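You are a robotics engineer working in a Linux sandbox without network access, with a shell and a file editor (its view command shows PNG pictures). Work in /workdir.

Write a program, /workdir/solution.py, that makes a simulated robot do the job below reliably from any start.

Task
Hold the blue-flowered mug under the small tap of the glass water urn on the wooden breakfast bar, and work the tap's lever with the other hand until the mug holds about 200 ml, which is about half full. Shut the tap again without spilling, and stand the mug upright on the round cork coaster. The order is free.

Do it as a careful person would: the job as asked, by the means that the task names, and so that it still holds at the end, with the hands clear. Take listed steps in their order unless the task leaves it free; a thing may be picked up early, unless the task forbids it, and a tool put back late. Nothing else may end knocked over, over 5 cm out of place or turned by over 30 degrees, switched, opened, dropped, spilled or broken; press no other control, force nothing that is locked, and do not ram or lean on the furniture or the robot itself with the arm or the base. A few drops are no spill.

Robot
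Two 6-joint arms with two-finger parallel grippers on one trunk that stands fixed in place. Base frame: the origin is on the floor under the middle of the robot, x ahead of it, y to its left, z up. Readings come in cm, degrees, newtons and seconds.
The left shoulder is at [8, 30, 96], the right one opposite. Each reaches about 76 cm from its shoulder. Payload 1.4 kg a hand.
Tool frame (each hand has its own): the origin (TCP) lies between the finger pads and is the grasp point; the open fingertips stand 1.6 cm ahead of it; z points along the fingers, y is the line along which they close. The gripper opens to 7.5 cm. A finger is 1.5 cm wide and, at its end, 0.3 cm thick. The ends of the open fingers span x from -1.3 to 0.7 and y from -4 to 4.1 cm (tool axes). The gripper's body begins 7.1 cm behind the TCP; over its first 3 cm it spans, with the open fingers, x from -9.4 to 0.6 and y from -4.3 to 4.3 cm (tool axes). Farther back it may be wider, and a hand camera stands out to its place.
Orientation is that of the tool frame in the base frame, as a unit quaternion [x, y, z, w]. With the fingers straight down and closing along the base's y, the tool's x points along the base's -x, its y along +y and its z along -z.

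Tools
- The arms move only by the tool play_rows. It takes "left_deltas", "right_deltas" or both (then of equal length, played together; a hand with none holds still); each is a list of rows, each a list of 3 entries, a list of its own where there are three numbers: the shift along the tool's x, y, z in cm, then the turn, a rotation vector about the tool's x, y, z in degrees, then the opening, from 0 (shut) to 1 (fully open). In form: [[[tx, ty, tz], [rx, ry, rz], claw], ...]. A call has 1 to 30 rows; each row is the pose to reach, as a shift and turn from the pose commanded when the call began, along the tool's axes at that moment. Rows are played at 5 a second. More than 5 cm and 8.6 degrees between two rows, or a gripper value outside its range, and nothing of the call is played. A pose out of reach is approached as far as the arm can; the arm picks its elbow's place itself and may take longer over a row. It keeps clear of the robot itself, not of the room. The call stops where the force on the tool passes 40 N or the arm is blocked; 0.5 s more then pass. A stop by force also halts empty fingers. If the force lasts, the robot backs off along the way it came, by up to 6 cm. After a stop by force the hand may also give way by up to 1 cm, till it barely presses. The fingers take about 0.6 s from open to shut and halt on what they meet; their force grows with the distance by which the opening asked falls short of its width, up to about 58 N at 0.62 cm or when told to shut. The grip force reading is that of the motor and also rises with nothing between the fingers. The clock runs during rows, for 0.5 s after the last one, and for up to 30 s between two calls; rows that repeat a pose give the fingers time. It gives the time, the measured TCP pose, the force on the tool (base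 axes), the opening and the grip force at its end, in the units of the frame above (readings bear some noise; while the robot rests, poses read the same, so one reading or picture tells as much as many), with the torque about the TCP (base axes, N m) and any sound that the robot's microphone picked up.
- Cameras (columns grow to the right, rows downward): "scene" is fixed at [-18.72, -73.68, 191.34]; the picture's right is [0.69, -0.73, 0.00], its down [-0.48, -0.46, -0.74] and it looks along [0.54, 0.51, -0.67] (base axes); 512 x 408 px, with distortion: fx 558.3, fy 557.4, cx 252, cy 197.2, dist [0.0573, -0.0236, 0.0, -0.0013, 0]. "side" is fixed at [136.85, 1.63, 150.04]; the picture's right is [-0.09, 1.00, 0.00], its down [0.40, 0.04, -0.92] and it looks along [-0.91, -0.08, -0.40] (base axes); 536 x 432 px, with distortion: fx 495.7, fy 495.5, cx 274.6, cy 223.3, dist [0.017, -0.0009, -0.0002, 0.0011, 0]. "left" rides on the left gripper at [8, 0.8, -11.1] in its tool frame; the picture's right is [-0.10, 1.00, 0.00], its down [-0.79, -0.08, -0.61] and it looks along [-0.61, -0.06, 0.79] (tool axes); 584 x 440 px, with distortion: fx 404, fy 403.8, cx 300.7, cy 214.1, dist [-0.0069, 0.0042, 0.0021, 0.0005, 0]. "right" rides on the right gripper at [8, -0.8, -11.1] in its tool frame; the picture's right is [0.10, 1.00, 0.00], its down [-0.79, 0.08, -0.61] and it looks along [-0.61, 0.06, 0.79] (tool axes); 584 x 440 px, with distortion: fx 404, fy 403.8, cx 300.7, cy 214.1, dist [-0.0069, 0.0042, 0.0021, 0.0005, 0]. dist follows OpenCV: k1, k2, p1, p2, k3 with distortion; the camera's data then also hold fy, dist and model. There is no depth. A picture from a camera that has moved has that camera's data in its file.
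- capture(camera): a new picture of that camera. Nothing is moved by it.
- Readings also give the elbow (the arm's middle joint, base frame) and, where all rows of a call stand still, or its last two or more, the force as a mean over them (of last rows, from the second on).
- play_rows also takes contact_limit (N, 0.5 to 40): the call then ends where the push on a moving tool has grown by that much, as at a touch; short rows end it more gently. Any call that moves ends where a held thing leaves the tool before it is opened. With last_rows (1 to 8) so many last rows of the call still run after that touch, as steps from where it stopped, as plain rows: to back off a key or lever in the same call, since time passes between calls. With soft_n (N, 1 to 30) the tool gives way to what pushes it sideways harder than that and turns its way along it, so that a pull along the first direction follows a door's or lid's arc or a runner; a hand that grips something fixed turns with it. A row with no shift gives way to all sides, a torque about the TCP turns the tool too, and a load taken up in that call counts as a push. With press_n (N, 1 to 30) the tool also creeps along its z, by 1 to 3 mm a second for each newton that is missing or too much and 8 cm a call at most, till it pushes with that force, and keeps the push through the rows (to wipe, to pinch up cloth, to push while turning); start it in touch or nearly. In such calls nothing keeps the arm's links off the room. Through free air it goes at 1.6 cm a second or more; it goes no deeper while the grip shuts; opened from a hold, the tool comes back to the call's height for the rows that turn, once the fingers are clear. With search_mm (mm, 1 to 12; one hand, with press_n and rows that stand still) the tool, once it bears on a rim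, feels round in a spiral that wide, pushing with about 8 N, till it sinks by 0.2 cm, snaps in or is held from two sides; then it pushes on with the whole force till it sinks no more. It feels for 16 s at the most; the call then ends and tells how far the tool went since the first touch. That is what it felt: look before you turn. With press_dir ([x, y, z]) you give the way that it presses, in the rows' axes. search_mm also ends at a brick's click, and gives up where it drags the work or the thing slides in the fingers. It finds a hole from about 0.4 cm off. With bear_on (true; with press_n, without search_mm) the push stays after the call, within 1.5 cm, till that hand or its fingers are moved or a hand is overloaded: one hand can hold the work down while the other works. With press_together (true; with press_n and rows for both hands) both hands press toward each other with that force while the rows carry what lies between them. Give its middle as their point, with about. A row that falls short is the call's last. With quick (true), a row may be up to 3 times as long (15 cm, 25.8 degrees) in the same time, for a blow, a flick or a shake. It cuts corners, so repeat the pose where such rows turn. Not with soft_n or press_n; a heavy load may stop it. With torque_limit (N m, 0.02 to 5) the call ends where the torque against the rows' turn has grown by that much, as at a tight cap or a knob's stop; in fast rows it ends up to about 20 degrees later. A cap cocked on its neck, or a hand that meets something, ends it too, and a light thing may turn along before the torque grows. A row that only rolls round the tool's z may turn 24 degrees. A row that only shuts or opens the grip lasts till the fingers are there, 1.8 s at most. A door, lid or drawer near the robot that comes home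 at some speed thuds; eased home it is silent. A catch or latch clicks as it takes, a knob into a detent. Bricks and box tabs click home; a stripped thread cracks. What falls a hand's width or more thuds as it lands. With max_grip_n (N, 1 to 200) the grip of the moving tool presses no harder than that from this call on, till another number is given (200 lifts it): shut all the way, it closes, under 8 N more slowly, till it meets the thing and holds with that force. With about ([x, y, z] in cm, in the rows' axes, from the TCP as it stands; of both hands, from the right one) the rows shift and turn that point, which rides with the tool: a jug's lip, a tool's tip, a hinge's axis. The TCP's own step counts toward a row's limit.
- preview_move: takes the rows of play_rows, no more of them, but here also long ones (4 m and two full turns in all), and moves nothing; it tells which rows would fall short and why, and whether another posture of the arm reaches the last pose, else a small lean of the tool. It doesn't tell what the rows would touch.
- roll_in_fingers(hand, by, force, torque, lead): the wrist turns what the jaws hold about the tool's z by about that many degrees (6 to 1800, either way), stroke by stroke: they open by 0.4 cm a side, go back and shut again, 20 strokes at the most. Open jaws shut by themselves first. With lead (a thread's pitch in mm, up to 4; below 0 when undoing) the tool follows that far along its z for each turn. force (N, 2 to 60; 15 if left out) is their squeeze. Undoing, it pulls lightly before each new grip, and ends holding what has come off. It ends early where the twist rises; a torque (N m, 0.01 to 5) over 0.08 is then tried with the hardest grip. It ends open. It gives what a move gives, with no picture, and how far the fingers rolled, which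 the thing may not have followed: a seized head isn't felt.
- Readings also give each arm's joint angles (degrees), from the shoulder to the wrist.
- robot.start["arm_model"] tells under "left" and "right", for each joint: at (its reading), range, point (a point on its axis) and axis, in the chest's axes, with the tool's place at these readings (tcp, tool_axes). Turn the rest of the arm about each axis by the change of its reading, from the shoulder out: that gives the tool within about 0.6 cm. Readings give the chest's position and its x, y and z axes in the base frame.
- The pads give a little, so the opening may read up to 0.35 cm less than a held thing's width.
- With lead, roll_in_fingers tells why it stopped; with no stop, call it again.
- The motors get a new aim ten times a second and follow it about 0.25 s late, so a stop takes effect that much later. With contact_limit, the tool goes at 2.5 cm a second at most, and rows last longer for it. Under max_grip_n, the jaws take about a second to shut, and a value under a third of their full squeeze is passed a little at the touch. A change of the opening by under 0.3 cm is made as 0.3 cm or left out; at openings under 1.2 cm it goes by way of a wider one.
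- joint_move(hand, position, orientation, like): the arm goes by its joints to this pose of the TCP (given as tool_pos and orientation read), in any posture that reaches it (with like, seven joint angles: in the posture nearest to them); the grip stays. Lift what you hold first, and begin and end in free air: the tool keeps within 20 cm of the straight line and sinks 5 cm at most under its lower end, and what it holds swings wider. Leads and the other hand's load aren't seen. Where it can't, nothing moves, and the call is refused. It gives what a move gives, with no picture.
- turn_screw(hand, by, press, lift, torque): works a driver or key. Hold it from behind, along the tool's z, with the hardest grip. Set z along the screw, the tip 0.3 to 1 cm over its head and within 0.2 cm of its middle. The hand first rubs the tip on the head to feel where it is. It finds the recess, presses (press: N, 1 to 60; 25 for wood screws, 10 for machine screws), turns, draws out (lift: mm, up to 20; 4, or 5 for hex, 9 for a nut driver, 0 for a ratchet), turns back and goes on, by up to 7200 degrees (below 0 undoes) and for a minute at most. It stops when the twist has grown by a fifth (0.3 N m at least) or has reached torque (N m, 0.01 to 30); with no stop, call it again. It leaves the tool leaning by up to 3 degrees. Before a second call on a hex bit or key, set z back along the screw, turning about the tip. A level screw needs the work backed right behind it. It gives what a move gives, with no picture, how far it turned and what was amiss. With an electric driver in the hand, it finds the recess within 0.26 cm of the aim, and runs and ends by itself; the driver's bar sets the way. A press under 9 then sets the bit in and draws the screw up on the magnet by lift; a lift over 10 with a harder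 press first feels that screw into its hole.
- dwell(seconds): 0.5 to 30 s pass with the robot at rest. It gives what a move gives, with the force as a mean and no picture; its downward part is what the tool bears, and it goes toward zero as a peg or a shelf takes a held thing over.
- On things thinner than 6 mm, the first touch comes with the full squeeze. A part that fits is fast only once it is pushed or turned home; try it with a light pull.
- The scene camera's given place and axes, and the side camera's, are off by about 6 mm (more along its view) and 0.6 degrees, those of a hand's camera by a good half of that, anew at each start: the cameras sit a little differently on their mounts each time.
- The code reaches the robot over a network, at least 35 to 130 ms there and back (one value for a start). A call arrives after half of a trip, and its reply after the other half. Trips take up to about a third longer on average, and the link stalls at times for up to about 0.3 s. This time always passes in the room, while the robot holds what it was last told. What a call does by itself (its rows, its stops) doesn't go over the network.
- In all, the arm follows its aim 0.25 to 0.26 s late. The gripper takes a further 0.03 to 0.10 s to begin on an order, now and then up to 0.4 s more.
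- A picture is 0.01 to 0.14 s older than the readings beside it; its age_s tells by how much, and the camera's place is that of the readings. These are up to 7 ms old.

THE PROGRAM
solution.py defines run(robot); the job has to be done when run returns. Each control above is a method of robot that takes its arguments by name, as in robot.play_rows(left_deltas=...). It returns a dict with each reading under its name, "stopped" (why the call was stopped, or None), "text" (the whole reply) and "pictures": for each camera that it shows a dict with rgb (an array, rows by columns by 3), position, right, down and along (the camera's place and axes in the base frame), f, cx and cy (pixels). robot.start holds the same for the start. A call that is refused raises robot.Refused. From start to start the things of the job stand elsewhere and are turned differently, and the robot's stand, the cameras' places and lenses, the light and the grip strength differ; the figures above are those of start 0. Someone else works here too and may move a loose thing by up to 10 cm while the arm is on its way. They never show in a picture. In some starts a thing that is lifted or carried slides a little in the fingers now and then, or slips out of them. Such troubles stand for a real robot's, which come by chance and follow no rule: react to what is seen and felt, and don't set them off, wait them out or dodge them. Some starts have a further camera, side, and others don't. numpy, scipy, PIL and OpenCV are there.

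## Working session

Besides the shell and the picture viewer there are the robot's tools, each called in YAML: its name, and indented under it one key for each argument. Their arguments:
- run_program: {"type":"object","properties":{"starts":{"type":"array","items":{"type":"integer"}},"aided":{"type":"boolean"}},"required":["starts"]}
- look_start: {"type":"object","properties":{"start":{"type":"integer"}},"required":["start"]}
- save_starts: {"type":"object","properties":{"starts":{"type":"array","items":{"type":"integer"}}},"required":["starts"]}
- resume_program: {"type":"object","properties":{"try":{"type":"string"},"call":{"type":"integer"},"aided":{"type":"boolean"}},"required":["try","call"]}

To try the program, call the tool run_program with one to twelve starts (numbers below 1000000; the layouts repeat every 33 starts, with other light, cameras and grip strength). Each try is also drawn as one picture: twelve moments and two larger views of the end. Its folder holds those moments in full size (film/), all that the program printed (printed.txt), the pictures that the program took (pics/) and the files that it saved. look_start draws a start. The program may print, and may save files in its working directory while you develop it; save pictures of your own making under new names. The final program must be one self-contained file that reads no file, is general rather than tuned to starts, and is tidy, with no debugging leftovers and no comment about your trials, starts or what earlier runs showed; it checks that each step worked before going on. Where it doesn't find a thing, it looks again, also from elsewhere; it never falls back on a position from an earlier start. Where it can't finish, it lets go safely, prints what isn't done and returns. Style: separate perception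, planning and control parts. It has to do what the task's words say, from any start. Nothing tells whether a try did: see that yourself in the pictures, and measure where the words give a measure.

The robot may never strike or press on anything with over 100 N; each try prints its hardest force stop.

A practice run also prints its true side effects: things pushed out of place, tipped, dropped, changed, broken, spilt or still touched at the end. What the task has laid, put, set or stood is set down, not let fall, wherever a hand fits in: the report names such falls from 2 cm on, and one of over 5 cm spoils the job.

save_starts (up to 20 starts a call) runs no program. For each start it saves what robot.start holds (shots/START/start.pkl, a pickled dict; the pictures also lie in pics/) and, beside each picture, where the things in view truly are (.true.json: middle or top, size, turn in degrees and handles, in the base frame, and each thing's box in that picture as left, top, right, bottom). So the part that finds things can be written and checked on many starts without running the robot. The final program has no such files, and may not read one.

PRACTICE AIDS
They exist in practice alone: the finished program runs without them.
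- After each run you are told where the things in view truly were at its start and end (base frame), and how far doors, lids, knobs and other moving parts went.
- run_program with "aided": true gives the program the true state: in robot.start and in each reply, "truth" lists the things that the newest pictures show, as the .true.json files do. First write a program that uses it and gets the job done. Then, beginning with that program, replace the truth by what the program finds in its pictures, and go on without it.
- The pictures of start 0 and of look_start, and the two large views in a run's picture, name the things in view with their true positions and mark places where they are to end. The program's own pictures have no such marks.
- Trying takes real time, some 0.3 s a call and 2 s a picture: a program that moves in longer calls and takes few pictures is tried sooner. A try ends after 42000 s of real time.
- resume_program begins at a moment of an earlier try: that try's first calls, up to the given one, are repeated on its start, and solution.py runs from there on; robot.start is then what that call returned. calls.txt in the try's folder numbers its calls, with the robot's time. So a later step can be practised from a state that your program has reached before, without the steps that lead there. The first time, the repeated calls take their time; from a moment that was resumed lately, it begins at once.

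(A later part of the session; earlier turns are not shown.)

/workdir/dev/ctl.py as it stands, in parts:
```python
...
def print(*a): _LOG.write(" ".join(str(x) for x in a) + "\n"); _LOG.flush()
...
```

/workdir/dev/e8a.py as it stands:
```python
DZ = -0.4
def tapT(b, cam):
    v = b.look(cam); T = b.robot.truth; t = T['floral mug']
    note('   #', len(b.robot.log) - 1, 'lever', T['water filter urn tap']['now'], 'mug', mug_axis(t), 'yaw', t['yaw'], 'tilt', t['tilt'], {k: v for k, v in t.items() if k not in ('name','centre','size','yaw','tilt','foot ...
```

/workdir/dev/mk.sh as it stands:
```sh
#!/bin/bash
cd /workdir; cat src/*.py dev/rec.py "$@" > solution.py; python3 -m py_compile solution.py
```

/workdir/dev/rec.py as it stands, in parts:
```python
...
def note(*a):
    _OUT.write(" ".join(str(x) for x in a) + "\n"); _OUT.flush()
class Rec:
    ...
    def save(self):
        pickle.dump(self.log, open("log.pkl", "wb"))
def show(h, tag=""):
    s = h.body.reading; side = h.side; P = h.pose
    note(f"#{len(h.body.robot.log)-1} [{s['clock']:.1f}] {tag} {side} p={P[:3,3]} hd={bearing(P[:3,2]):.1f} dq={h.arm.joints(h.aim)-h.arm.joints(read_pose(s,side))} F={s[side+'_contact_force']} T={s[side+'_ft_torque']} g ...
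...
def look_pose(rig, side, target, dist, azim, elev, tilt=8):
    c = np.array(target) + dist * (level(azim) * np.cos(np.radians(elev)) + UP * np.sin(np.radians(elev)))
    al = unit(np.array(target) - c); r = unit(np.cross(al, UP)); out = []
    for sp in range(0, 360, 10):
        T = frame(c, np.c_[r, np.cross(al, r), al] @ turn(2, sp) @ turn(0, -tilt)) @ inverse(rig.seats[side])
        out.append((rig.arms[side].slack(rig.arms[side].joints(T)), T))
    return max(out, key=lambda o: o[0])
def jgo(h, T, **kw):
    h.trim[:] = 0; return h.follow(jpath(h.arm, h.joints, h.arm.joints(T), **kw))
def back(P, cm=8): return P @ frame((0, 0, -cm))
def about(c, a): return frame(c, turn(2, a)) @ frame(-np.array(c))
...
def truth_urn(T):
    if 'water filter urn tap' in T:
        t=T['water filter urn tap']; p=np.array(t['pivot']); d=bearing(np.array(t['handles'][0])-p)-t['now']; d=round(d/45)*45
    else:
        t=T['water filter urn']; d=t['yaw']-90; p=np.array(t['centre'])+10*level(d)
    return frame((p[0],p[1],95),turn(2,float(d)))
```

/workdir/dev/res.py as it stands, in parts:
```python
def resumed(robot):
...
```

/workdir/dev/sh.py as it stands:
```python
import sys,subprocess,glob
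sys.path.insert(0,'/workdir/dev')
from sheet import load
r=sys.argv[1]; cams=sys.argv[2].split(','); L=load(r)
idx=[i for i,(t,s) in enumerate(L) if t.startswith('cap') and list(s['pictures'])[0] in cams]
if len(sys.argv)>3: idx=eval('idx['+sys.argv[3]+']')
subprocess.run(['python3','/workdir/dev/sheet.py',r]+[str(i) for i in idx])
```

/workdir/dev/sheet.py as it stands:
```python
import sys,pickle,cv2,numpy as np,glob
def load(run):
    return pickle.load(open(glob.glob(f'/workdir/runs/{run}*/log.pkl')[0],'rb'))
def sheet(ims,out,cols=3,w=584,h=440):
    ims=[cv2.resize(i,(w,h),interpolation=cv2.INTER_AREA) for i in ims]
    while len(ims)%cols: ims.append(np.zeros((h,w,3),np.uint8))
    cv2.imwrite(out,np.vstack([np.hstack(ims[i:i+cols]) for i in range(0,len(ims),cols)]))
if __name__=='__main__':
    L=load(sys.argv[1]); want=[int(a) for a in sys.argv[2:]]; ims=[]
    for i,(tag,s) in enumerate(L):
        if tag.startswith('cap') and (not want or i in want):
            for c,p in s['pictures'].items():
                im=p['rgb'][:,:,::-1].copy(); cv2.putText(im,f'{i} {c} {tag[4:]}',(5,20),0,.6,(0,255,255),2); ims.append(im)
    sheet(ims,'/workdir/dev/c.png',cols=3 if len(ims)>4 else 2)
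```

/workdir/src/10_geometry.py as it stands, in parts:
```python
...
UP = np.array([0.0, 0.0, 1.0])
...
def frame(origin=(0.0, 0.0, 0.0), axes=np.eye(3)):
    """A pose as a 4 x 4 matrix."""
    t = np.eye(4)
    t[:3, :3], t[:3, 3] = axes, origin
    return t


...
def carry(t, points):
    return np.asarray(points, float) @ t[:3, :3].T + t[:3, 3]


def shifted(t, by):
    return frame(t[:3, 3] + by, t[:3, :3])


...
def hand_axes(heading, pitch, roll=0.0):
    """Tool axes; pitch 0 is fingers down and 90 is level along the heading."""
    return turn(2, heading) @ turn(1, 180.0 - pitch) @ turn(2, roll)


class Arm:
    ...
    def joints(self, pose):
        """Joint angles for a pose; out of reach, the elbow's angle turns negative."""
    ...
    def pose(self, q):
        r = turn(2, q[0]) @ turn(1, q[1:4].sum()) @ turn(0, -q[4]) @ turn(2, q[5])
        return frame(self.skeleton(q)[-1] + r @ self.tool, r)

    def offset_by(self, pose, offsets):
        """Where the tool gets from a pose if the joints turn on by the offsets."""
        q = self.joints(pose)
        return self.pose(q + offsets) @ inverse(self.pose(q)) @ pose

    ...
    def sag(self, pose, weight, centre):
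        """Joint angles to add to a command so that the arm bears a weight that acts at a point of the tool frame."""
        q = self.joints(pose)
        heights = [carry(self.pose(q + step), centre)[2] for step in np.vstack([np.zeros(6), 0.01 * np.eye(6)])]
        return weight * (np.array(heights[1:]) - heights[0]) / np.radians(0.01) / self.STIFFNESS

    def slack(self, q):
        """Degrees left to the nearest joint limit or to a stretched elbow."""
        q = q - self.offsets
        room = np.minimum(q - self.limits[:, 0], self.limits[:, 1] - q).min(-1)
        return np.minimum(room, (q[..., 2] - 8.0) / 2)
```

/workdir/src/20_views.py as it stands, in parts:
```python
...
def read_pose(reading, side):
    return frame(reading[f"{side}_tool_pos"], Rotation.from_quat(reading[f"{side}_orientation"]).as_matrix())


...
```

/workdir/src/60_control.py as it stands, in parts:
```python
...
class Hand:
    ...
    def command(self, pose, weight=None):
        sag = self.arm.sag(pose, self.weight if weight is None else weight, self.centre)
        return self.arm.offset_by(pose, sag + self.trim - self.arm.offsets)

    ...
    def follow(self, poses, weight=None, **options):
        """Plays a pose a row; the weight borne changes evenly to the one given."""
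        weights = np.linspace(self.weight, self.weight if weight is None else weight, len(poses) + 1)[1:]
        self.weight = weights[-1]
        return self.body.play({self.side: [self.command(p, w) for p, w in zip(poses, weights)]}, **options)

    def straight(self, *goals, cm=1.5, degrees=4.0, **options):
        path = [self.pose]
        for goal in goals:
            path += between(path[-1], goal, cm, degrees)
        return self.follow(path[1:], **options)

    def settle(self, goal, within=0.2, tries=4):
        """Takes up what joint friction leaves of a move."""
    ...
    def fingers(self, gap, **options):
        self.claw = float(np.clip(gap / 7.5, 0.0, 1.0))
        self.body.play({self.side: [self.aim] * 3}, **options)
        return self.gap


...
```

View /workdir/dev/c.png

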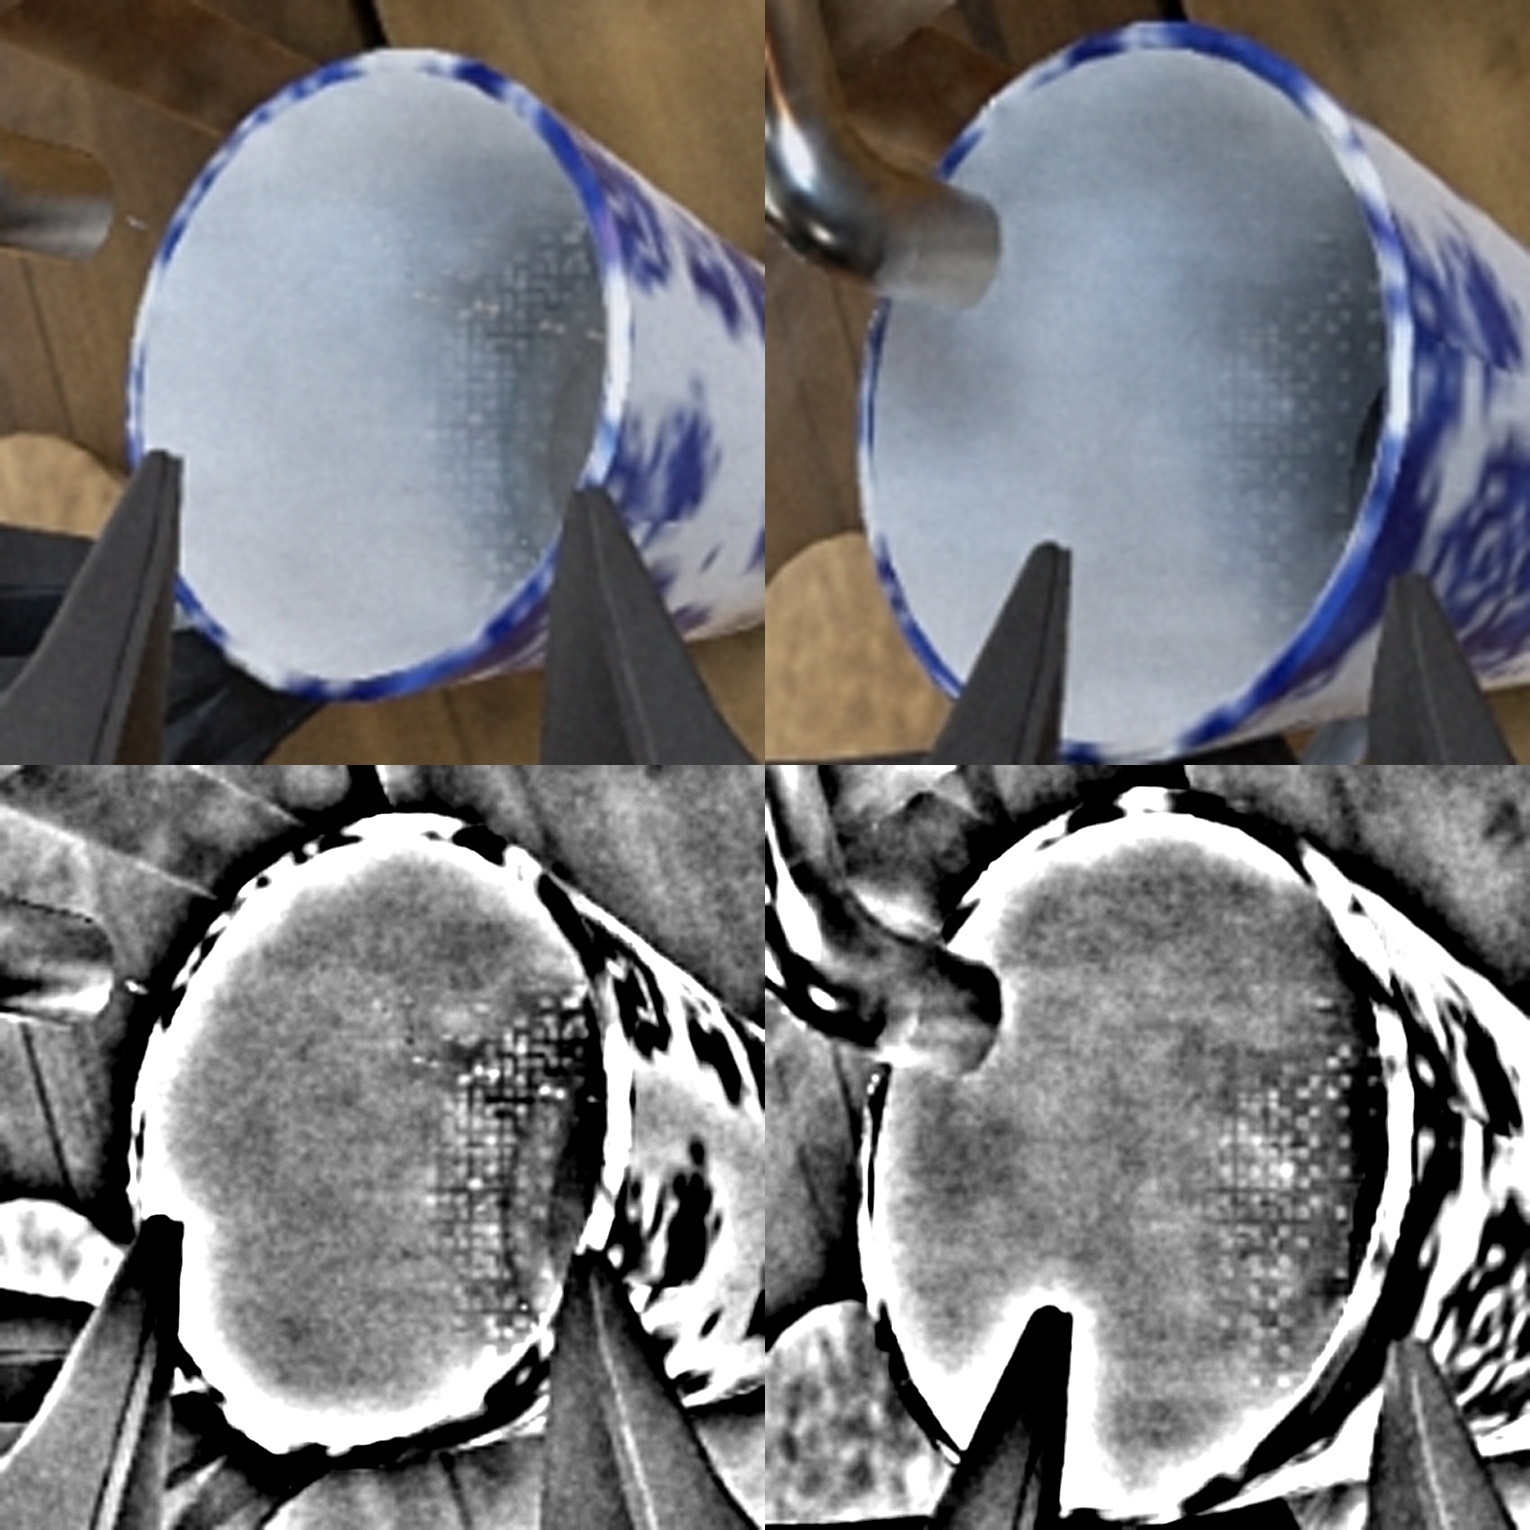

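```bash
cd /workdir; python3 - <<'EOF'
exec(open('/workdir/dev/lib.py').read())
L=load('011')
for i,(t,s) in enumerate(L):
    if t=='play_rows': print(i,s['clock'],[k[:5] for k in s['_kw']],s['left_tool_pos'],s['left_joint angles'],s['left_contact_force'],s['left_ft_torque'],[ (k,s[k]) for k in s if ' hand ' in k or 'sound' in k or 'hear' in k])
EOF
```

```text
1 107.0 ['left_'] [59.38, 6.63, 105.15] [14.0, 55.1, 0.0, 20.2, 62.5, 45.2, -38.0] [-7.1, 0.8, -4.4] [0.15, -0.07, 0.07] [('left hand out of reach, approached as far as the arm can', "row 14 (row 14: the arm can't take that pose from this posture; short by 0.4 cm and 3.0 degrees)")]
2 107.8 ['left_'] [59.3, 6.69, 105.01] [13.8, 55.1, 0.0, 20.6, 62.6, 44.8, -38.1] [-5.7, 0.5, -3.6] [0.21, -0.02, 0.1] [('left hand out of reach, approached as far as the arm can', "row 1 (row 1: the arm can't take that pose from this posture; short by 1.9 cm and 5.0 degrees)")]
3 108.5 ['left_'] [59.23, 6.72, 105.1] [13.8, 55.0, 0.0, 20.4, 63.0, 44.4, -39.2] [-1.6, -0.8, -1.9] [0.17, -0.02, 0.07] [('left hand out of reach, approached as far as the arm can', "row 1 (row 1: the arm can't take that pose from this posture; short by 1.6 cm and 5.0 degrees)")]
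4 109.3 ['left_'] [59.23, 6.75, 104.22] [13.6, 55.3, 0.0, 21.8, 62.6, 44.0, -39.3] [4.6, -1.9, -1.2] [0.19, 0.13, 0.06] [('left hand out of reach, approached as far as the arm can', "row 1 (row 1: the arm can't take that pose from this posture; short by 1.5 cm and 5.0 degrees)")]
5 110.1 ['left_'] [59.04, 6.91, 104.82] [13.4, 57.0, 0.0, 16.9, 65.8, 43.5, -39.9] [-2.3, -0.2, -0.7] [0.2, 0.02, 0.12] [('left hand out of reach, approached as far as the arm can', "row 1 (row 1: the arm can't take that pose from this posture; short by 0.8 cm and 4.0 degrees)")]
6 111.7 ['right'] [58.99, 6.95, 104.43] [13.4, 57.9, 0.0, 15.8, 66.8, 43.5, -39.9] [1.7, -1.0, -1.7] [0.18, 0.15, 0.08] []
7 113.7 ['right'] [59.02, 6.93, 103.88] [13.4, 58.6, 0.0, 15.3, 67.2, 43.5, -40.0] [2.1, -1.4, -2.0] [0.15, 0.18, 0.07] []
8 115.0 ['right'] [59.02, 6.94, 103.88] [13.4, 58.6, 0.0, 15.4, 67.1, 43.5, -40.0] [2.8, -1.7, -2.4] [0.13, 0.17, 0.08] []
9 116.0 ['right'] [59.02, 6.94, 103.88] [13.4, 58.6, 0.0, 15.4, 67.1, 43.5, -40.0] [1.1, -1.2, -2.9] [0.17, 0.16, 0.07] []
10 117.0 ['right'] [59.02, 6.95, 103.87] [13.4, 58.6, 0.0, 15.4, 67.1, 43.5, -40.0] [1.8, -0.3, -2.2] [0.2, 0.11, 0.07] []
12 119.4 ['right'] [59.05, 6.97, 103.88] [13.4, 58.6, 0.0, 15.4, 67.1, 43.5, -40.0] [1.7, -1.2, -3.2] [0.15, 0.17, 0.04] []
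13 120.4 ['right'] [59.07, 6.97, 103.89] [13.4, 58.6, 0.0, 15.4, 67.0, 43.5, -40.0] [2.7, -1.3, -1.7] [0.15, 0.14, 0.06] []
15 121.9 ['right'] [59.07, 6.98, 103.89] [13.4, 58.6, 0.0, 15.5, 67.0, 43.5, -40.0] [2.2, -1.1, -3.1] [0.17, 0.16, 0.06] []
17 122.9 ['right'] [59.07, 7.01, 103.64] [13.4, 59.2, 0.0, 14.7, 67.4, 43.5, -40.0] [2.0, -1.8, -3.4] [0.16, 0.2, 0.06] []
20 124.0 ['right'] [59.13, 7.0, 103.28] [13.3, 59.8, 0.0, 14.3, 67.8, 43.5, -40.3] [1.4, -1.7, -4.1] [0.2, 0.19, 0.06] []
23 125.2 ['right'] [59.19, 6.98, 102.82] [13.3, 60.3, 0.0, 14.1, 67.9, 43.5, -40.3] [0.8, -1.2, -5.0] [0.13, 0.15, 0.05] []
26 126.3 ['right'] [59.23, 6.99, 102.52] [13.3, 60.8, 0.0, 13.7, 68.1, 43.5, -40.3] [1.5, -2.3, -5.5] [0.18, 0.18, 0.05] []
29 128.2 ['right'] [59.3, 6.98, 102.53] [13.3, 60.9, 0.0, 13.6, 67.9, 43.4, -40.3] [1.9, -0.8, -4.5] [0.16, 0.15, 0.03] []
31 129.3 ['right'] [59.29, 6.97, 102.53] [13.3, 60.9, 0.0, 13.7, 67.9, 43.4, -40.3] [2.1, -1.9, -5.0] [0.17, 0.14, 0.04] []
33 130.3 ['right'] [59.29, 6.98, 102.53] [13.3, 60.9, 0.0, 13.7, 67.9, 43.4, -40.3] [2.3, -1.6, -5.2] [0.15, 0.14, 0.03] []
35 131.4 ['right'] [59.28, 6.98, 102.53] [13.3, 60.8, 0.0, 13.7, 67.9, 43.4, -40.3] [3.0, -2.0, -5.2] [0.16, 0.15, 0.03] []
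36 132.8 ['right'] [59.28, 6.99, 102.53] [13.3, 60.9, 0.0, 13.7, 67.9, 43.4, -40.3] [2.6, -2.6, -6.3] [0.18, 0.17, 0.05] []
37 135.7 ['right'] [59.29, 6.99, 102.53] [13.3, 60.9, 0.0, 13.5, 68.0, 43.4, -40.3] [2.1, -1.8, -5.8] [0.17, 0.14, 0.09] []
38 140.9 ['right'] [59.28, 7.0, 102.54] [13.3, 60.9, 0.0, 13.6, 68.0, 43.4, -40.3] [1.3, -1.5, -5.3] [0.19, 0.18, 0.03] []
39 142.3 ['right'] [59.28, 7.01, 102.54] [13.3, 60.9, 0.0, 13.6, 68.0, 43.4, -40.3] [1.8, -1.9, -5.3] [0.17, 0.13, -0.01] []
```

```bash
cd /workdir; cat > dev/e9.py <<'EOF'
def weigh(Lh, H):
    out = []
    for dz in (-1, 1, -1, 1):
        Lh.follow([shifted(H, dz * z * UP) for z in (0.5, 1.2, 1.2, 0.6, 0.0)])
        s = Lh.body.reading; dq = Lh.arm.joints(Lh.aim) - Lh.arm.joints(read_pose(s, 'left')); out.append(np.r_[dq[1:4] / Lh.arm.sag(Lh.pose, 1.0, Lh.centre)[1:4], -s['left_contact_force'][2], Lh.pose[2, 3]])
    out = np.array(out); note('weigh', out.mean(0), 'updown', out[0::2].mean(0) - out[1::2].mean(0), 'rep', out[:2].mean(0) - out[2:].mean(0)); return out.mean(0)
def run(robot):
    robot, b = resumed(robot); rig = b.rig; Lh, R = b.hands['left'], b.hands['right']
    try:
        U = truth_urn(robot.truth); top = carry(U, (3, 0, 10)); piv = U[:3, 3]
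        Lh.weight, Lh.centre = 2.7, np.array([-3.0, 0, 5.5]); Lh.aim = Lh.arm.offset_by(read_pose(b.reading, 'left'), np.array([0.2, -1.89, -0.99, -3.37, -0.58, 0.09]))
        H0 = shifted(Lh.pose, (-0.5, 0, -0.1)); c = carry(U, (3.5, 0, 0)); H = about(c, -17) @ H0; note('left slack', Lh.arm.slack(Lh.arm.joints(Lh.command(H)) + Lh.arm.offsets))
        Lh.follow([about(c, -a) @ H0 for a in np.linspace(0, 17, 8)]); show(Lh, 'turned')
        s, P = look_pose(rig, 'right', top, 25, -125, 50, tilt=12); s2, P2 = look_pose(rig, 'right', top, 24, -110, 60, tilt=12); note(s, s2, P2[:3, 3])
        R.claw = 3 / 7.5
        R.straight(shifted(R.pose, (-3, -3, 6)))
        F = frame(carry(U, (3.3, 0, 18.6 + DZ)), hand_axes(0, 80))
        w0 = weigh(Lh, H)
        for k in range(5):
            jgo(R, shifted(back(F, 6), (0, -4, 1))); R.straight(back(F, 4.5)); R.settle(back(F, 4.5)); R.straight(F, cm=0.7); R.settle(F, 0.3); R.fingers(0); show(R, 'shut'); tapT(b, 'right')
            R.trim[:] = 0
            R.follow([about(piv, x) @ F for x in (7.5, 15, 22.5, 30)] + [about(piv, 30) @ F] * 2); show(R, 'open'); tapT(b, 'right')
            R.follow([about(piv, x) @ F for x in (22, 14, 6, -2.5, -2.5)]); show(R, 'closed'); tapT(b, 'right')
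            R.fingers(3); show(R, 'released'); R.straight(back(F, 4.5), shifted(back(F, 6), (0, -4, 1)), cm=1.0); show(Lh, 'left')
            Lh.weight += 0.6; w = weigh(Lh, H); Lh.weight = float(w[2]); weigh(Lh, H)
            jgo(R, back(P, 5)); R.straight(P); tapT(b, 'right')
            if s2 > 0: R.straight(P2); tapT(b, 'right')
            R.straight(back(P, 5))
    finally:
        robot.save()
EOF
dev/mk.sh dev/res.py dev/e8a.py dev/e9.py
```

```text
(no output)
```

resume_program:
  try: "009_start3"
  call: 88
  aided: true

```text
start 3: the program ran to its end; ended at 328 s after 147 calls; force stops 0; side effects: mug is still touched; picture: runs/012_start3/film.png
truly, at the start (base frame, cm): floral mug middle [58.5, -23.8, 100.0], turned 156.0 degrees; cork coaster middle [64.4, 19.6, 95.3], turned -172.0 degrees
truly, at the end (base frame, cm): floral mug middle [60.2, 3.0, 102.1], turned 122.0 degrees; cork coaster middle [64.4, 19.6, 95.3], turned -172.0 degrees; water filter urn tap middle [62.9, 1.2, 113.1], turned to -0.0 degrees (shut 0.0, open 80.0); water filter urn middle [74.5, 1.1, 107.5], turned -90.0 degrees
truly, parts that move: water filter urn tap turns from 0 (shut) to 80 (open) degrees: 0 at the start, 0 to 28.8 on the way, -0 at the end
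```

```bash
cd /workdir; cut -c1-190 runs/012*/out.txt; python3 dev/sh.py 012 right 3::5
```

```text
left slack 18.09066928606513
#1 [105.8] turned left p=[ 57.51   6.09 103.95] hd=-57.8 dq=[ 0.3  -0.46 -0.9  -2.3  -1.27 -0.14] F=[-13.5, 2.8, -8.2] T=[0.12, -0.05, 0.04] gap=0.62 g=50.7 []
12.900029043594273 -4.195988342892107 [ 57.26  -3.28 113.89]
weigh [  1.81   2.99   2.31   2.83 103.6 ] updown [-0.68  4.   -1.16  2.85 -0.27] rep [-0.89 -0.01 -0.02 -1.55  0.36]
#14 [124.7] shut right p=[ 61.18   1.   113.32] hd=-0.2 dq=[-0.08  2.28 -1.43 -1.12  0.73  0.03] F=[-7.1, -4.8, 0.7] T=[0.21, -0.17, 0.18] gap=0.78 g=50.3 []
   # 15 lever -0.0 mug [ 61.59   1.42 102.7 ] yaw 123.0 tilt 1 {} []
#16 [126.5] open right p=[ 61.58  -0.83 113.41] hd=28.7 dq=[-0.12  0.46 -0.24 -0.22  1.44 -0.82] F=[5.1, 3.3, 2.1] T=[-0.02, 0.18, -0.22] gap=0.78 g=49.9 []
   # 17 lever 28.2 mug [ 61.59   1.42 102.6 ] yaw 123.0 tilt 1 {} []
#18 [128.4] closed right p=[ 61.     1.05 113.39] hd=-0.7 dq=[ 0.51  1.96 -2.77  0.98 -2.31  0.03] F=[-4.0, -7.7, -2.5] T=[0.24, -0.18, 0.54] gap=0.78 g=50.4 []
   # 19 lever -0.0 mug [ 61.59   1.42 102.6 ] yaw 123.0 tilt 1 {} []
#20 [129.9] released right p=[ 60.93   0.4  113.56] hd=-2.9 dq=[ 0.48  1.42 -0.95 -1.26 -0.13 -0.06] F=[-5.1, -5.8, -2.9] T=[0.06, -0.1, 0.13] gap=2.97 g=0.1 []
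#21 [132.5] left left p=[ 57.9    6.69 103.71] hd=-56.8 dq=[-0.26 -0.98 -0.34 -2.68 -1.8  -0.02] F=[1.2, 0.6, -1.4] T=[0.15, 0.07, 0.12] gap=0.62 g=50.2 []
weigh [  2.92   3.3    2.46   2.12 103.55] updown [ 0.12  2.88 -0.93  5.75 -0.42] rep [ 0.09  0.14 -0.01  0.05 -0.05]
weigh [  2.51   2.92   2.51   3.05 103.08] updown [-0.04  4.26 -1.27  5.6  -0.56] rep [-0.3   1.1  -0.69 -1.9   0.06]
   # 32 lever -0.0 mug [ 61.06   1.2  102.  ] yaw 122.0 tilt 0 {} []
#42 [168.1] shut right p=[ 61.42   1.13 113.07] hd=-0.1 dq=[ 0.07  1.62 -1.43 -0.67  0.79 -0.11] F=[0.0, -0.7, 0.8] T=[0.05, -0.07, 0.19] gap=0.78 g=50.2 []
   # 43 lever -0.0 mug [ 61.69   1.62 102.1 ] yaw 123.0 tilt 0 {} []
#44 [170.0] open right p=[ 61.88  -0.71 113.13] hd=28.9 dq=[-0.04 -0.18 -0.14  0.59  1.17 -0.47] F=[6.7, 4.2, 1.6] T=[0.02, 0.09, -0.17] gap=0.78 g=49.9 []
   # 45 lever 28.5 mug [ 61.59   1.62 102.1 ] yaw 123.0 tilt 0 {} []
#46 [171.8] closed right p=[ 61.32   1.1  113.07] hd=-0.4 dq=[ 0.78  1.3  -2.3   1.07 -2.84 -0.04] F=[-7.9, -9.9, -8.3] T=[0.19, -0.4, 0.51] gap=0.78 g=50.1 []
   # 47 lever -0.0 mug [ 61.69   1.62 102.1 ] yaw 123.0 tilt 0 {} []
#48 [173.3] released right p=[ 61.22   0.45 113.17] hd=-2.9 dq=[ 0.62  1.34 -2.23  0.78 -0.26  0.32] F=[-2.2, -5.0, -3.8] T=[0.08, -0.1, 0.11] gap=2.97 g=0.1 []
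#49 [175.9] left left p=[ 57.84   6.78 103.25] hd=-56.9 dq=[-0.31 -0.96 -0.83 -2.33 -1.78 -0.02] F=[1.0, -0.3, -2.0] T=[0.14, 0.02, 0.08] gap=0.62 g=50.4 []
weigh [  2.89   2.82   2.68   2.3  103.41] updown [-0.26  3.81 -1.41  5.7  -0.35] rep [-0.1   1.21 -0.15  0.5  -0.19]
weigh [  2.77   5.33   1.89   2.05 102.81] updown [ 0.13  4.3  -1.18  7.2  -0.66] rep [ 0.1   1.06 -0.05  2.4  -0.24]
   # 60 lever -0.0 mug [ 61.26   1.2  101.9 ] yaw 122.0 tilt 0 {} []
#71 [212.4] shut right p=[ 61.35   1.17 112.91] hd=-0.0 dq=[ 0.56  1.2  -1.51 -0.82  0.56 -0.22] F=[3.9, 1.6, 1.6] T=[0.1, -0.05, 0.29] gap=0.78 g=49.5 []
   # 72 lever -0.0 mug [ 61.79   1.62 102.1 ] yaw 123.0 tilt 0 {} []
#73 [214.2] open right p=[ 61.85  -0.68 112.97] hd=29.2 dq=[ 0.04 -0.13 -0.56  0.94  0.73 -0.6 ] F=[7.6, 5.1, 2.7] T=[-0.01, 0.08, -0.2] gap=0.78 g=49.9 []
   # 74 lever 28.8 mug [ 61.79   1.62 102.  ] yaw 123.0 tilt 0 {} []
#75 [216.1] closed right p=[ 61.29   1.1  112.92] hd=-0.6 dq=[ 0.73  1.16 -2.13  0.67 -2.61 -0.39] F=[-6.8, -10.1, -7.9] T=[0.18, -0.24, 0.56] gap=0.78 g=49.8 []
   # 76 lever -0.0 mug [ 61.79   1.52 102.  ] yaw 123.0 tilt 0 {} []
#77 [217.6] released right p=[ 61.09   0.43 113.06] hd=-3.1 dq=[ 0.52  1.3  -1.97 -0.05  0.   -0.03] F=[-2.8, -4.3, -3.1] T=[0.11, -0.08, 0.15] gap=2.97 g=0.0 []
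#78 [220.2] left left p=[ 57.97   6.73 103.16] hd=-56.7 dq=[-0.33 -1.08 -1.3  -1.74 -1.89  0.45] F=[1.9, 0.8, -2.3] T=[0.13, 0.02, 0.08] gap=0.62 g=50.5 []
weigh [  3.47   2.15   2.92   2.5  103.45] updown [ 0.16  3.76 -1.09  5.8  -0.58] rep [-0.14 -0.6   0.01  0.4   0.16]
weigh [  3.     5.87   2.14   3.4  102.77] updown [ 0.25  5.07 -1.06  7.2  -0.88] rep [ 0.16  0.32 -0.04 -1.8  -0.11]
   # 89 lever -0.0 mug [ 61.26   1.3  102.  ] yaw 122.0 tilt 0 {} []
#101 [257.6] shut right p=[ 61.21   1.25 113.03] hd=0.0 dq=[ 0.81  0.83 -1.18 -1.36  0.74 -0.02] F=[5.8, 1.3, 2.0] T=[-0.01, 0.25, 0.15] gap=0.78 g=50.1 []
   # 102 lever -0.0 mug [ 61.79   1.62 102.1 ] yaw 123.0 tilt 1 {} []
#103 [259.4] open right p=[ 61.75  -0.72 113.04] hd=29.0 dq=[-0.05  0.02 -0.38  0.35  1.08 -0.62] F=[6.1, 4.2, 1.1] T=[-0.02, 0.13, -0.18] gap=0.78 g=49.4 []
   # 104 lever 28.7 mug [ 61.79   1.52 102.1 ] yaw 123.0 tilt 1 {} []
#105 [261.3] closed right p=[ 61.19   1.13 113.  ] hd=-0.8 dq=[ 0.58  1.09 -1.73  0.18 -2.31 -0.36] F=[-7.1, -9.2, -1.7] T=[0.24, -0.29, 0.47] gap=0.78 g=49.9 []
   # 106 lever -0.0 mug [ 61.79   1.52 102.1 ] yaw 123.0 tilt 1 {} []
#107 [262.7] released right p=[ 61.18   0.58 113.12] hd=-2.6 dq=[ 0.59  1.17 -1.75  0.11 -0.55 -0.14] F=[2.4, 2.0, 0.8] T=[0.08, -0.06, 0.13] gap=2.97 g=0.0 []
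#108 [265.3] left left p=[ 57.92   6.7  103.23] hd=-56.9 dq=[-0.27 -1.11 -1.31 -2.21 -1.95  0.04] F=[0.4, 0.7, -3.4] T=[0.15, 0.0, 0.08] gap=0.62 g=50.4 []
weigh [  3.33   3.6    2.74   2.15 103.45] updown [ 0.11  2.33 -0.92  7.2  -0.3 ] rep [ 0.07 -1.27  0.38 -1.1   0.14]
weigh [  2.76   4.16   2.62   3.8  102.95] updown [ 0.16  3.96 -1.18  6.4  -0.6 ] rep [ 0.05  0.16 -0.18 -1.2  -0.01]
   # 119 lever -0.0 mug [ 61.06   1.3  102.  ] yaw 122.0 tilt 0 {} []
#128 [299.8] shut right p=[ 61.43   1.16 113.22] hd=0.2 dq=[ 0.06  2.07 -1.29 -0.52 -0.12  0.08] F=[0.2, -0.7, 2.0] T=[-0.06, 0.2, -0.01] gap=0.78 g=49.7 []
   # 129 lever 0.1 mug [ 61.69   1.72 102.2 ] yaw 123.0 tilt 0 {} []
#130 [301.6] open right p=[ 61.89  -0.65 113.3 ] hd=28.9 dq=[-0.05 -0.12 -0.22  1.04  1.09 -0.79] F=[2.7, 2.1, -1.1] T=[0.16, -0.14, -0.2] gap=0.78 g=49.9 []
   # 131 lever 28.7 mug [ 61.69   1.62 102.1 ] yaw 123.0 tilt 0 {} []
#132 [303.5] closed right p=[ 61.28   1.11 113.3 ] hd=-0.5 dq=[ 0.71  1.46 -2.35  1.33 -2.66 -0.07] F=[0.4, -4.2, -3.4] T=[-0.06, 0.13, 0.33] gap=0.78 g=50.0 []
   # 133 lever -0.0 mug [ 61.69   1.62 102.1 ] yaw 123.0 tilt 0 {} []
#134 [304.9] released right p=[ 61.16   0.54 113.3 ] hd=-2.6 dq=[ 0.56  1.56 -2.47  1.05 -0.44  0.25] F=[-0.4, -2.3, -1.4] T=[0.02, -0.05, 0.08] gap=2.97 g=0.0 []
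#135 [307.5] left left p=[ 57.88   6.8  103.24] hd=-57.0 dq=[-0.38 -1.17 -0.86 -2.59 -1.79  0.1 ] F=[0.8, -0.1, -1.9] T=[0.14, 0.03, 0.11] gap=0.62 g=49.8 []
weigh [  3.38   2.76   3.29   3.17 103.3 ] updown [ 0.17  4.36 -1.27  6.45 -0.66] rep [-0.01 -1.07  0.11 -1.95  0.18]
weigh [  3.32   3.19   3.08   3.83 103.25] updown [-0.03  5.2  -1.24  8.15 -0.76] rep [ 0.14 -1.95  0.5   1.35  0.22]
   # 146 lever -0.0 mug [ 61.26   1.3  102.1 ] yaw 122.0 tilt 0 {} []
```

```bash
cd /workdir; cat > dev/zoomw.py <<'EOF'
exec(open('/workdir/dev/lib.py').read())
def z(im,x,y,w=170,o=380):
    c=cv2.resize(im[y:y+w,x:x+w,::-1],(o,o),interpolation=cv2.INTER_CUBIC); g=cv2.GaussianBlur(cv2.cvtColor(c,cv2.COLOR_BGR2GRAY).astype(float),(0,0),1.5) 
    e=np.clip((g-cv2.GaussianBlur(g,(0,0),8))*10+128,0,255).astype(np.uint8); return np.vstack([c,cv2.cvtColor(e,cv2.COLOR_GRAY2BGR)])
EOF
python3 - <<'EOF'
exec(open('/workdir/dev/zoomw.py').read())
L=load('012'); P=lambda i:L[i][1]['pictures']['right']['rgb']
top=np.hstack([z(P(i),200,30) for i in (32,60,89,119,146)])
bot=np.hstack([cv2.resize(P(i)[:290,120:490,::-1],(380,298)) for i in (15,43,72,102,133)])
cv2.imwrite('dev/c.png',np.vstack([top,bot]))
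EOF
```

```text
(no output)
```

View /workdir/dev/c.png

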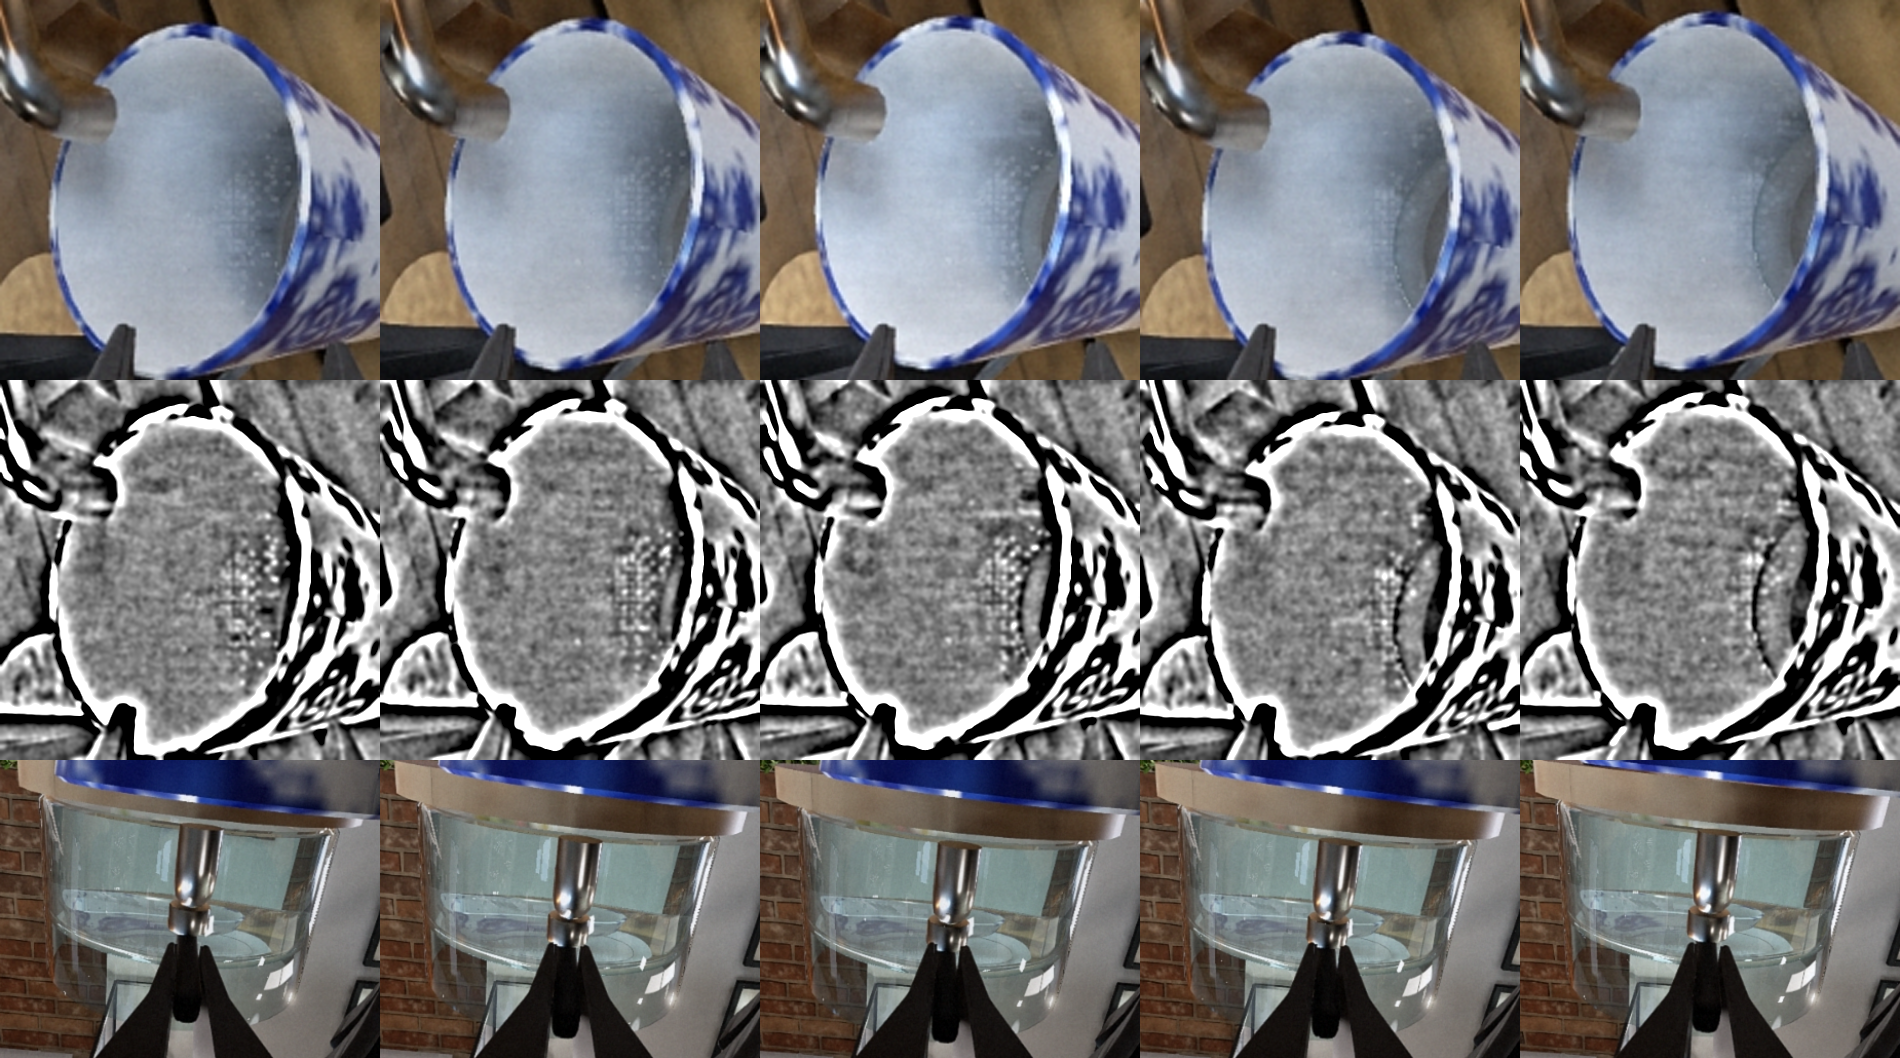

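```bash
cd /workdir; python3 - <<'EOF'
s=open('dev/e9.py').read()
a=s.index("        w0 = weigh")
s=s[:a]+'''        H = shifted(H, -0.5 * UP); Lh.weight = 2.3; weigh(Lh, H)
        s2, P2 = look_pose(rig, 'right', top, 22, -125, 35, tilt=12); note(s2, P2[:3, 3])
        for ang, secs in ((40, 6), (40, 4), (20, 6), (60, 3), (40, 4), (40, 4)):
            jgo(R, shifted(back(F, 6), (0, -4, 1)), cm=4, deg=8); R.straight(back(F, 4.5), F, cm=1.0); R.settle(F, 0.3, 2); R.fingers(0); show(R, 'shut')
            R.trim[:] = 0; n = int(np.ceil(ang / 7.6))
            R.follow([about(piv, x) @ F for x in np.linspace(0, ang, n + 1)[1:]]); show(R, 'open')
            Lh.follow([H] * int(secs * 5), weight=Lh.weight + 0.003 * ang * (secs + 1)); show(R, 'held')
            R.follow([about(piv, x) @ F for x in np.linspace(ang, -2.5, n + 2)[1:]]); show(R, 'closed')
            R.fingers(3); R.straight(back(F, 4.5), shifted(back(F, 6), (0, -4, 1)), cm=1.5); show(Lh, 'left')
            jgo(R, back(P, 4), cm=4, deg=8); R.straight(P); tapT(b, 'right')
            if secs == 4: R.straight(back(P2, 3)); tapT(b, 'right')
            R.straight(back(P, 5))
            if ang in (20, 60): weigh(Lh, H); weigh(Lh, H)
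    finally:
        robot.save()
'''
open('dev/e10.py','w').write(s)
EOF
dev/mk.sh dev/res.py dev/e8a.py dev/e10.py
```

```text
(no output)
```

resume_program:
  try: "009_start3"
  call: 88
  aided: true

```text
start 3: the program ran to its end; ended at 316 s after 112 calls; force stops 0; side effects: spilled 92 ml or g; mug is still touched; something was spilt; picture: runs/013_start3/film.png
truly, at the start (base frame, cm): floral mug middle [58.5, -23.8, 100.0], turned 156.0 degrees; cork coaster middle [64.4, 19.6, 95.3], turned -172.0 degrees
truly, at the end (base frame, cm): floral mug middle [60.1, 2.9, 101.1], turned 122.0 degrees; cork coaster middle [64.4, 19.6, 95.3], turned -172.0 degrees; water filter urn tap middle [62.9, 1.3, 113.1], turned to -0.0 degrees (shut 0.0, open 80.0); water filter urn middle [74.5, 1.1, 107.5], turned -91.0 degrees
truly, parts that move: water filter urn tap turns from 0 (shut) to 80 (open) degrees: 0 at the start, 0 to 57.9 on the way, -0 at the end
```

```bash
cd /workdir; cut -c1-110 runs/013*/out.txt; python3 - <<'EOF'
exec(open('/workdir/dev/zoomw.py').read())
L=load('013'); idx=[i for i,(t,s) in enumerate(L) if t.startswith('cap')]; P=lambda i:L[i][1]['pictures']['right']['rgb']
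ims=[z(P(i),195,20,190) for i in idx]; ims+=[ims[0]*0]*(10-len(ims))
cv2.imwrite('dev/c.png',np.vstack([np.hstack(ims[:5]),np.hstack(ims[5:10])]))
EOF
```

```text
left slack 18.09066928606513
#1 [105.7] turned left p=[ 57.5    6.08 103.94] hd=-57.9 dq=[ 0.25 -0.32 -1.29 -1.88 -1.08  0.09] F=[-12.8, 2.
12.900029043594273 -4.195988342892107 [ 57.26  -3.28 113.89]
weigh [  1.62   3.24   2.27   2.68 102.8 ] updown [-0.8   5.57 -1.58  7.35 -0.45] rep [-0.51  1.18 -0.26 -0.75
26.782121160998926 [ 55.47  -3.12 109.91]
#11 [121.3] shut right p=[ 61.14   0.81 114.16] hd=-0.1 dq=[-0.22  2.73 -0.78  0.83  0.08 -0.49] F=[-2.4, 0.2,
#12 [123.2] open right p=[ 61.84  -1.5  114.18] hd=38.3 dq=[ 0.01  1.44 -1.05  0.9   1.61 -1.05] F=[-10.8, -3.
#13 [129.8] held right p=[ 61.82  -1.45 114.19] hd=38.5 dq=[ 0.    1.44 -1.1   1.03  1.44 -1.03] F=[-6.1, -2.5
#14 [131.8] closed right p=[ 60.9    1.07 114.26] hd=-0.6 dq=[ 0.4   2.08 -1.6   0.5  -2.19  0.27] F=[1.2, -1.
#16 [135.0] left left p=[ 57.58   6.37 102.68] hd=-57.9 dq=[ 0.06 -1.37 -0.93 -3.36 -1.65 -0.3 ] F=[1.0, 0.2, 
   # 19 lever -0.0 mug [ 61.16   1.1  101.5 ] yaw 122.0 tilt 0 {} []
#25 [151.9] shut right p=[ 61.07   0.87 114.  ] hd=-0.3 dq=[-0.25  2.62 -1.85  0.5   0.27 -0.46] F=[-6.5, -5.1
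#26 [153.7] open right p=[ 61.75  -1.43 114.05] hd=38.5 dq=[-0.04  1.56 -1.48  1.12  1.47 -1.05] F=[-3.3, -1.1
#27 [158.2] held right p=[ 61.76  -1.44 114.06] hd=38.5 dq=[-0.02  1.55 -1.43  1.09  1.46 -1.05] F=[-2.9, -0.9
#28 [160.2] closed right p=[ 60.83   1.13 114.03] hd=-0.8 dq=[ 0.27  2.   -1.74  0.36 -1.92  0.17] F=[-11.0, -
#30 [163.4] left left p=[ 57.42   6.44 102.51] hd=-58.2 dq=[ 0.03 -1.48 -1.52 -4.19 -1.85 -0.34] F=[-5.0, 2.1,
   # 33 lever -0.0 mug [ 61.06   1.2  101.3 ] yaw 122.0 tilt 0 {} []
   # 35 lever -0.0 mug [ 61.06   1.2  101.3 ] yaw 122.0 tilt 0 {} []
#41 [182.4] shut right p=[ 61.04   0.87 114.03] hd=-0.1 dq=[-0.23  2.56 -1.27 -0.11 -0.21 -0.78] F=[-3.2, -2.5
#42 [183.6] open right p=[ 61.17  -0.27 114.09] hd=18.5 dq=[-0.34  0.92 -0.32  0.42  1.81 -0.68] F=[3.8, 3.7, 
#43 [190.2] held right p=[ 61.17  -0.29 114.09] hd=18.6 dq=[-0.28  0.89 -0.15  0.14  1.64 -0.8 ] F=[2.2, 3.0, 
#44 [191.6] closed right p=[ 60.83   1.14 114.08] hd=-0.7 dq=[ 0.29  1.93 -1.43  0.03 -2.05  0.05] F=[-1.1, -3
#46 [194.8] left left p=[ 57.55   6.48 102.55] hd=-57.9 dq=[-0.02 -1.71 -1.57 -4.39 -2.14 -0.23] F=[-0.7, 0.5,
   # 49 lever -0.0 mug [ 61.16   1.2  101.3 ] yaw 122.0 tilt 0 {} []
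weigh [  4.36   4.42   4.45   4.27 102.51] updown [-0.28  5.23 -1.51  6.05 -0.61] rep [-0.58  2.05 -0.34 -1.35
weigh [  4.6    5.31   4.3    3.17 102.28] updown [ 0.06  3.83 -0.94  6.45 -0.58] rep [-0.11  0.08 -0.39  0.15
#63 [224.3] shut right p=[ 61.16   0.93 113.98] hd=-0.3 dq=[-0.24  2.18 -1.01 -0.49  0.35 -0.79] F=[-2.3, -0.9
#64 [226.5] open right p=[ 62.66  -2.11 113.98] hd=58.2 dq=[-0.06  2.03 -2.2   1.13  1.78 -1.06] F=[-8.9, -1.7
#65 [230.1] held right p=[ 62.67  -2.14 114.  ] hd=58.3 dq=[ 0.02  1.8  -1.68  0.71  1.53 -0.98] F=[-6.3, -1.7
#66 [232.5] closed right p=[ 60.9    1.12 114.  ] hd=-0.8 dq=[ 0.32  1.74 -1.29  0.05 -1.92  0.02] F=[-9.6, -1
#68 [235.7] left left p=[ 57.53   6.43 102.43] hd=-58.0 dq=[ 0.01 -2.16 -1.75 -5.22 -2.4  -0.12] F=[-2.4, 0.8,
   # 71 lever -0.0 mug [ 61.16   1.2  101.1 ] yaw 122.0 tilt 0 {} []
weigh [  5.49   4.09   5.71   5.3  102.47] updown [ 0.32  2.56 -0.8   6.2  -0.45] rep [-0.49  1.11 -0.25  0.9 
weigh [  5.41   6.66   5.21   4.78 102.11] updown [ 0.18  5.28 -1.22  6.85 -0.86] rep [ 0.05  1.09 -0.23 -1.25
#85 [265.2] shut right p=[ 61.25   0.95 113.81] hd=-0.2 dq=[-0.24  2.23 -1.46 -0.37  0.26 -0.76] F=[-6.1, -4.3
#86 [267.0] open right p=[ 61.98  -1.32 113.85] hd=38.5 dq=[-0.07  0.93 -0.91  1.14  1.52 -0.89] F=[-9.4, -2.4
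#87 [271.7] held right p=[ 61.97  -1.32 113.88] hd=38.7 dq=[-0.02  0.95 -0.95  1.23  1.29 -0.86] F=[-4.7, -1.5
#88 [273.8] closed right p=[ 61.     1.16 113.89] hd=-0.7 dq=[ 0.39  1.77 -1.77  0.76 -2.14  0.04] F=[1.5, -2.
#90 [276.9] left left p=[ 57.46   6.4  102.35] hd=-58.5 dq=[-0.01 -2.61 -1.69 -6.24 -2.37 -0.34] F=[3.8, -0.9,
   # 93 lever -0.0 mug [ 61.06   1.2  101.  ] yaw 122.0 tilt 0 {} []
   # 95 lever -0.0 mug [ 61.06   1.2  101.  ] yaw 122.0 tilt 0 {} []
#101 [296.1] shut right p=[ 61.11   0.94 113.58] hd=-0.3 dq=[-0.35  2.4  -1.81  0.07  0.29 -0.66] F=[-5.9, -4.
#102 [298.0] open right p=[ 61.83  -1.41 113.66] hd=38.8 dq=[ 0.04  1.19 -1.37  0.91  1.15 -0.8 ] F=[0.9, 0.8,
#103 [302.6] held right p=[ 61.82  -1.38 113.63] hd=38.8 dq=[-0.    1.19 -1.45  0.98  1.19 -0.8 ] F=[-0.9, -0.
#104 [304.6] closed right p=[ 60.92   1.14 113.62] hd=-0.7 dq=[ 0.36  2.08 -2.76  1.23 -2.12  0.07] F=[-11.3, 
#106 [307.8] left left p=[ 57.54   6.41 102.45] hd=-58.4 dq=[-0.06 -2.84 -1.83 -6.69 -2.57 -0.32] F=[-0.2, 0.7
   # 109 lever -0.0 mug [ 61.16   1.2  101.1 ] yaw 122.0 tilt 0 {} []
   # 111 lever -0.0 mug [ 61.16   1.2  101.1 ] yaw 122.0 tilt 0 {} []
```

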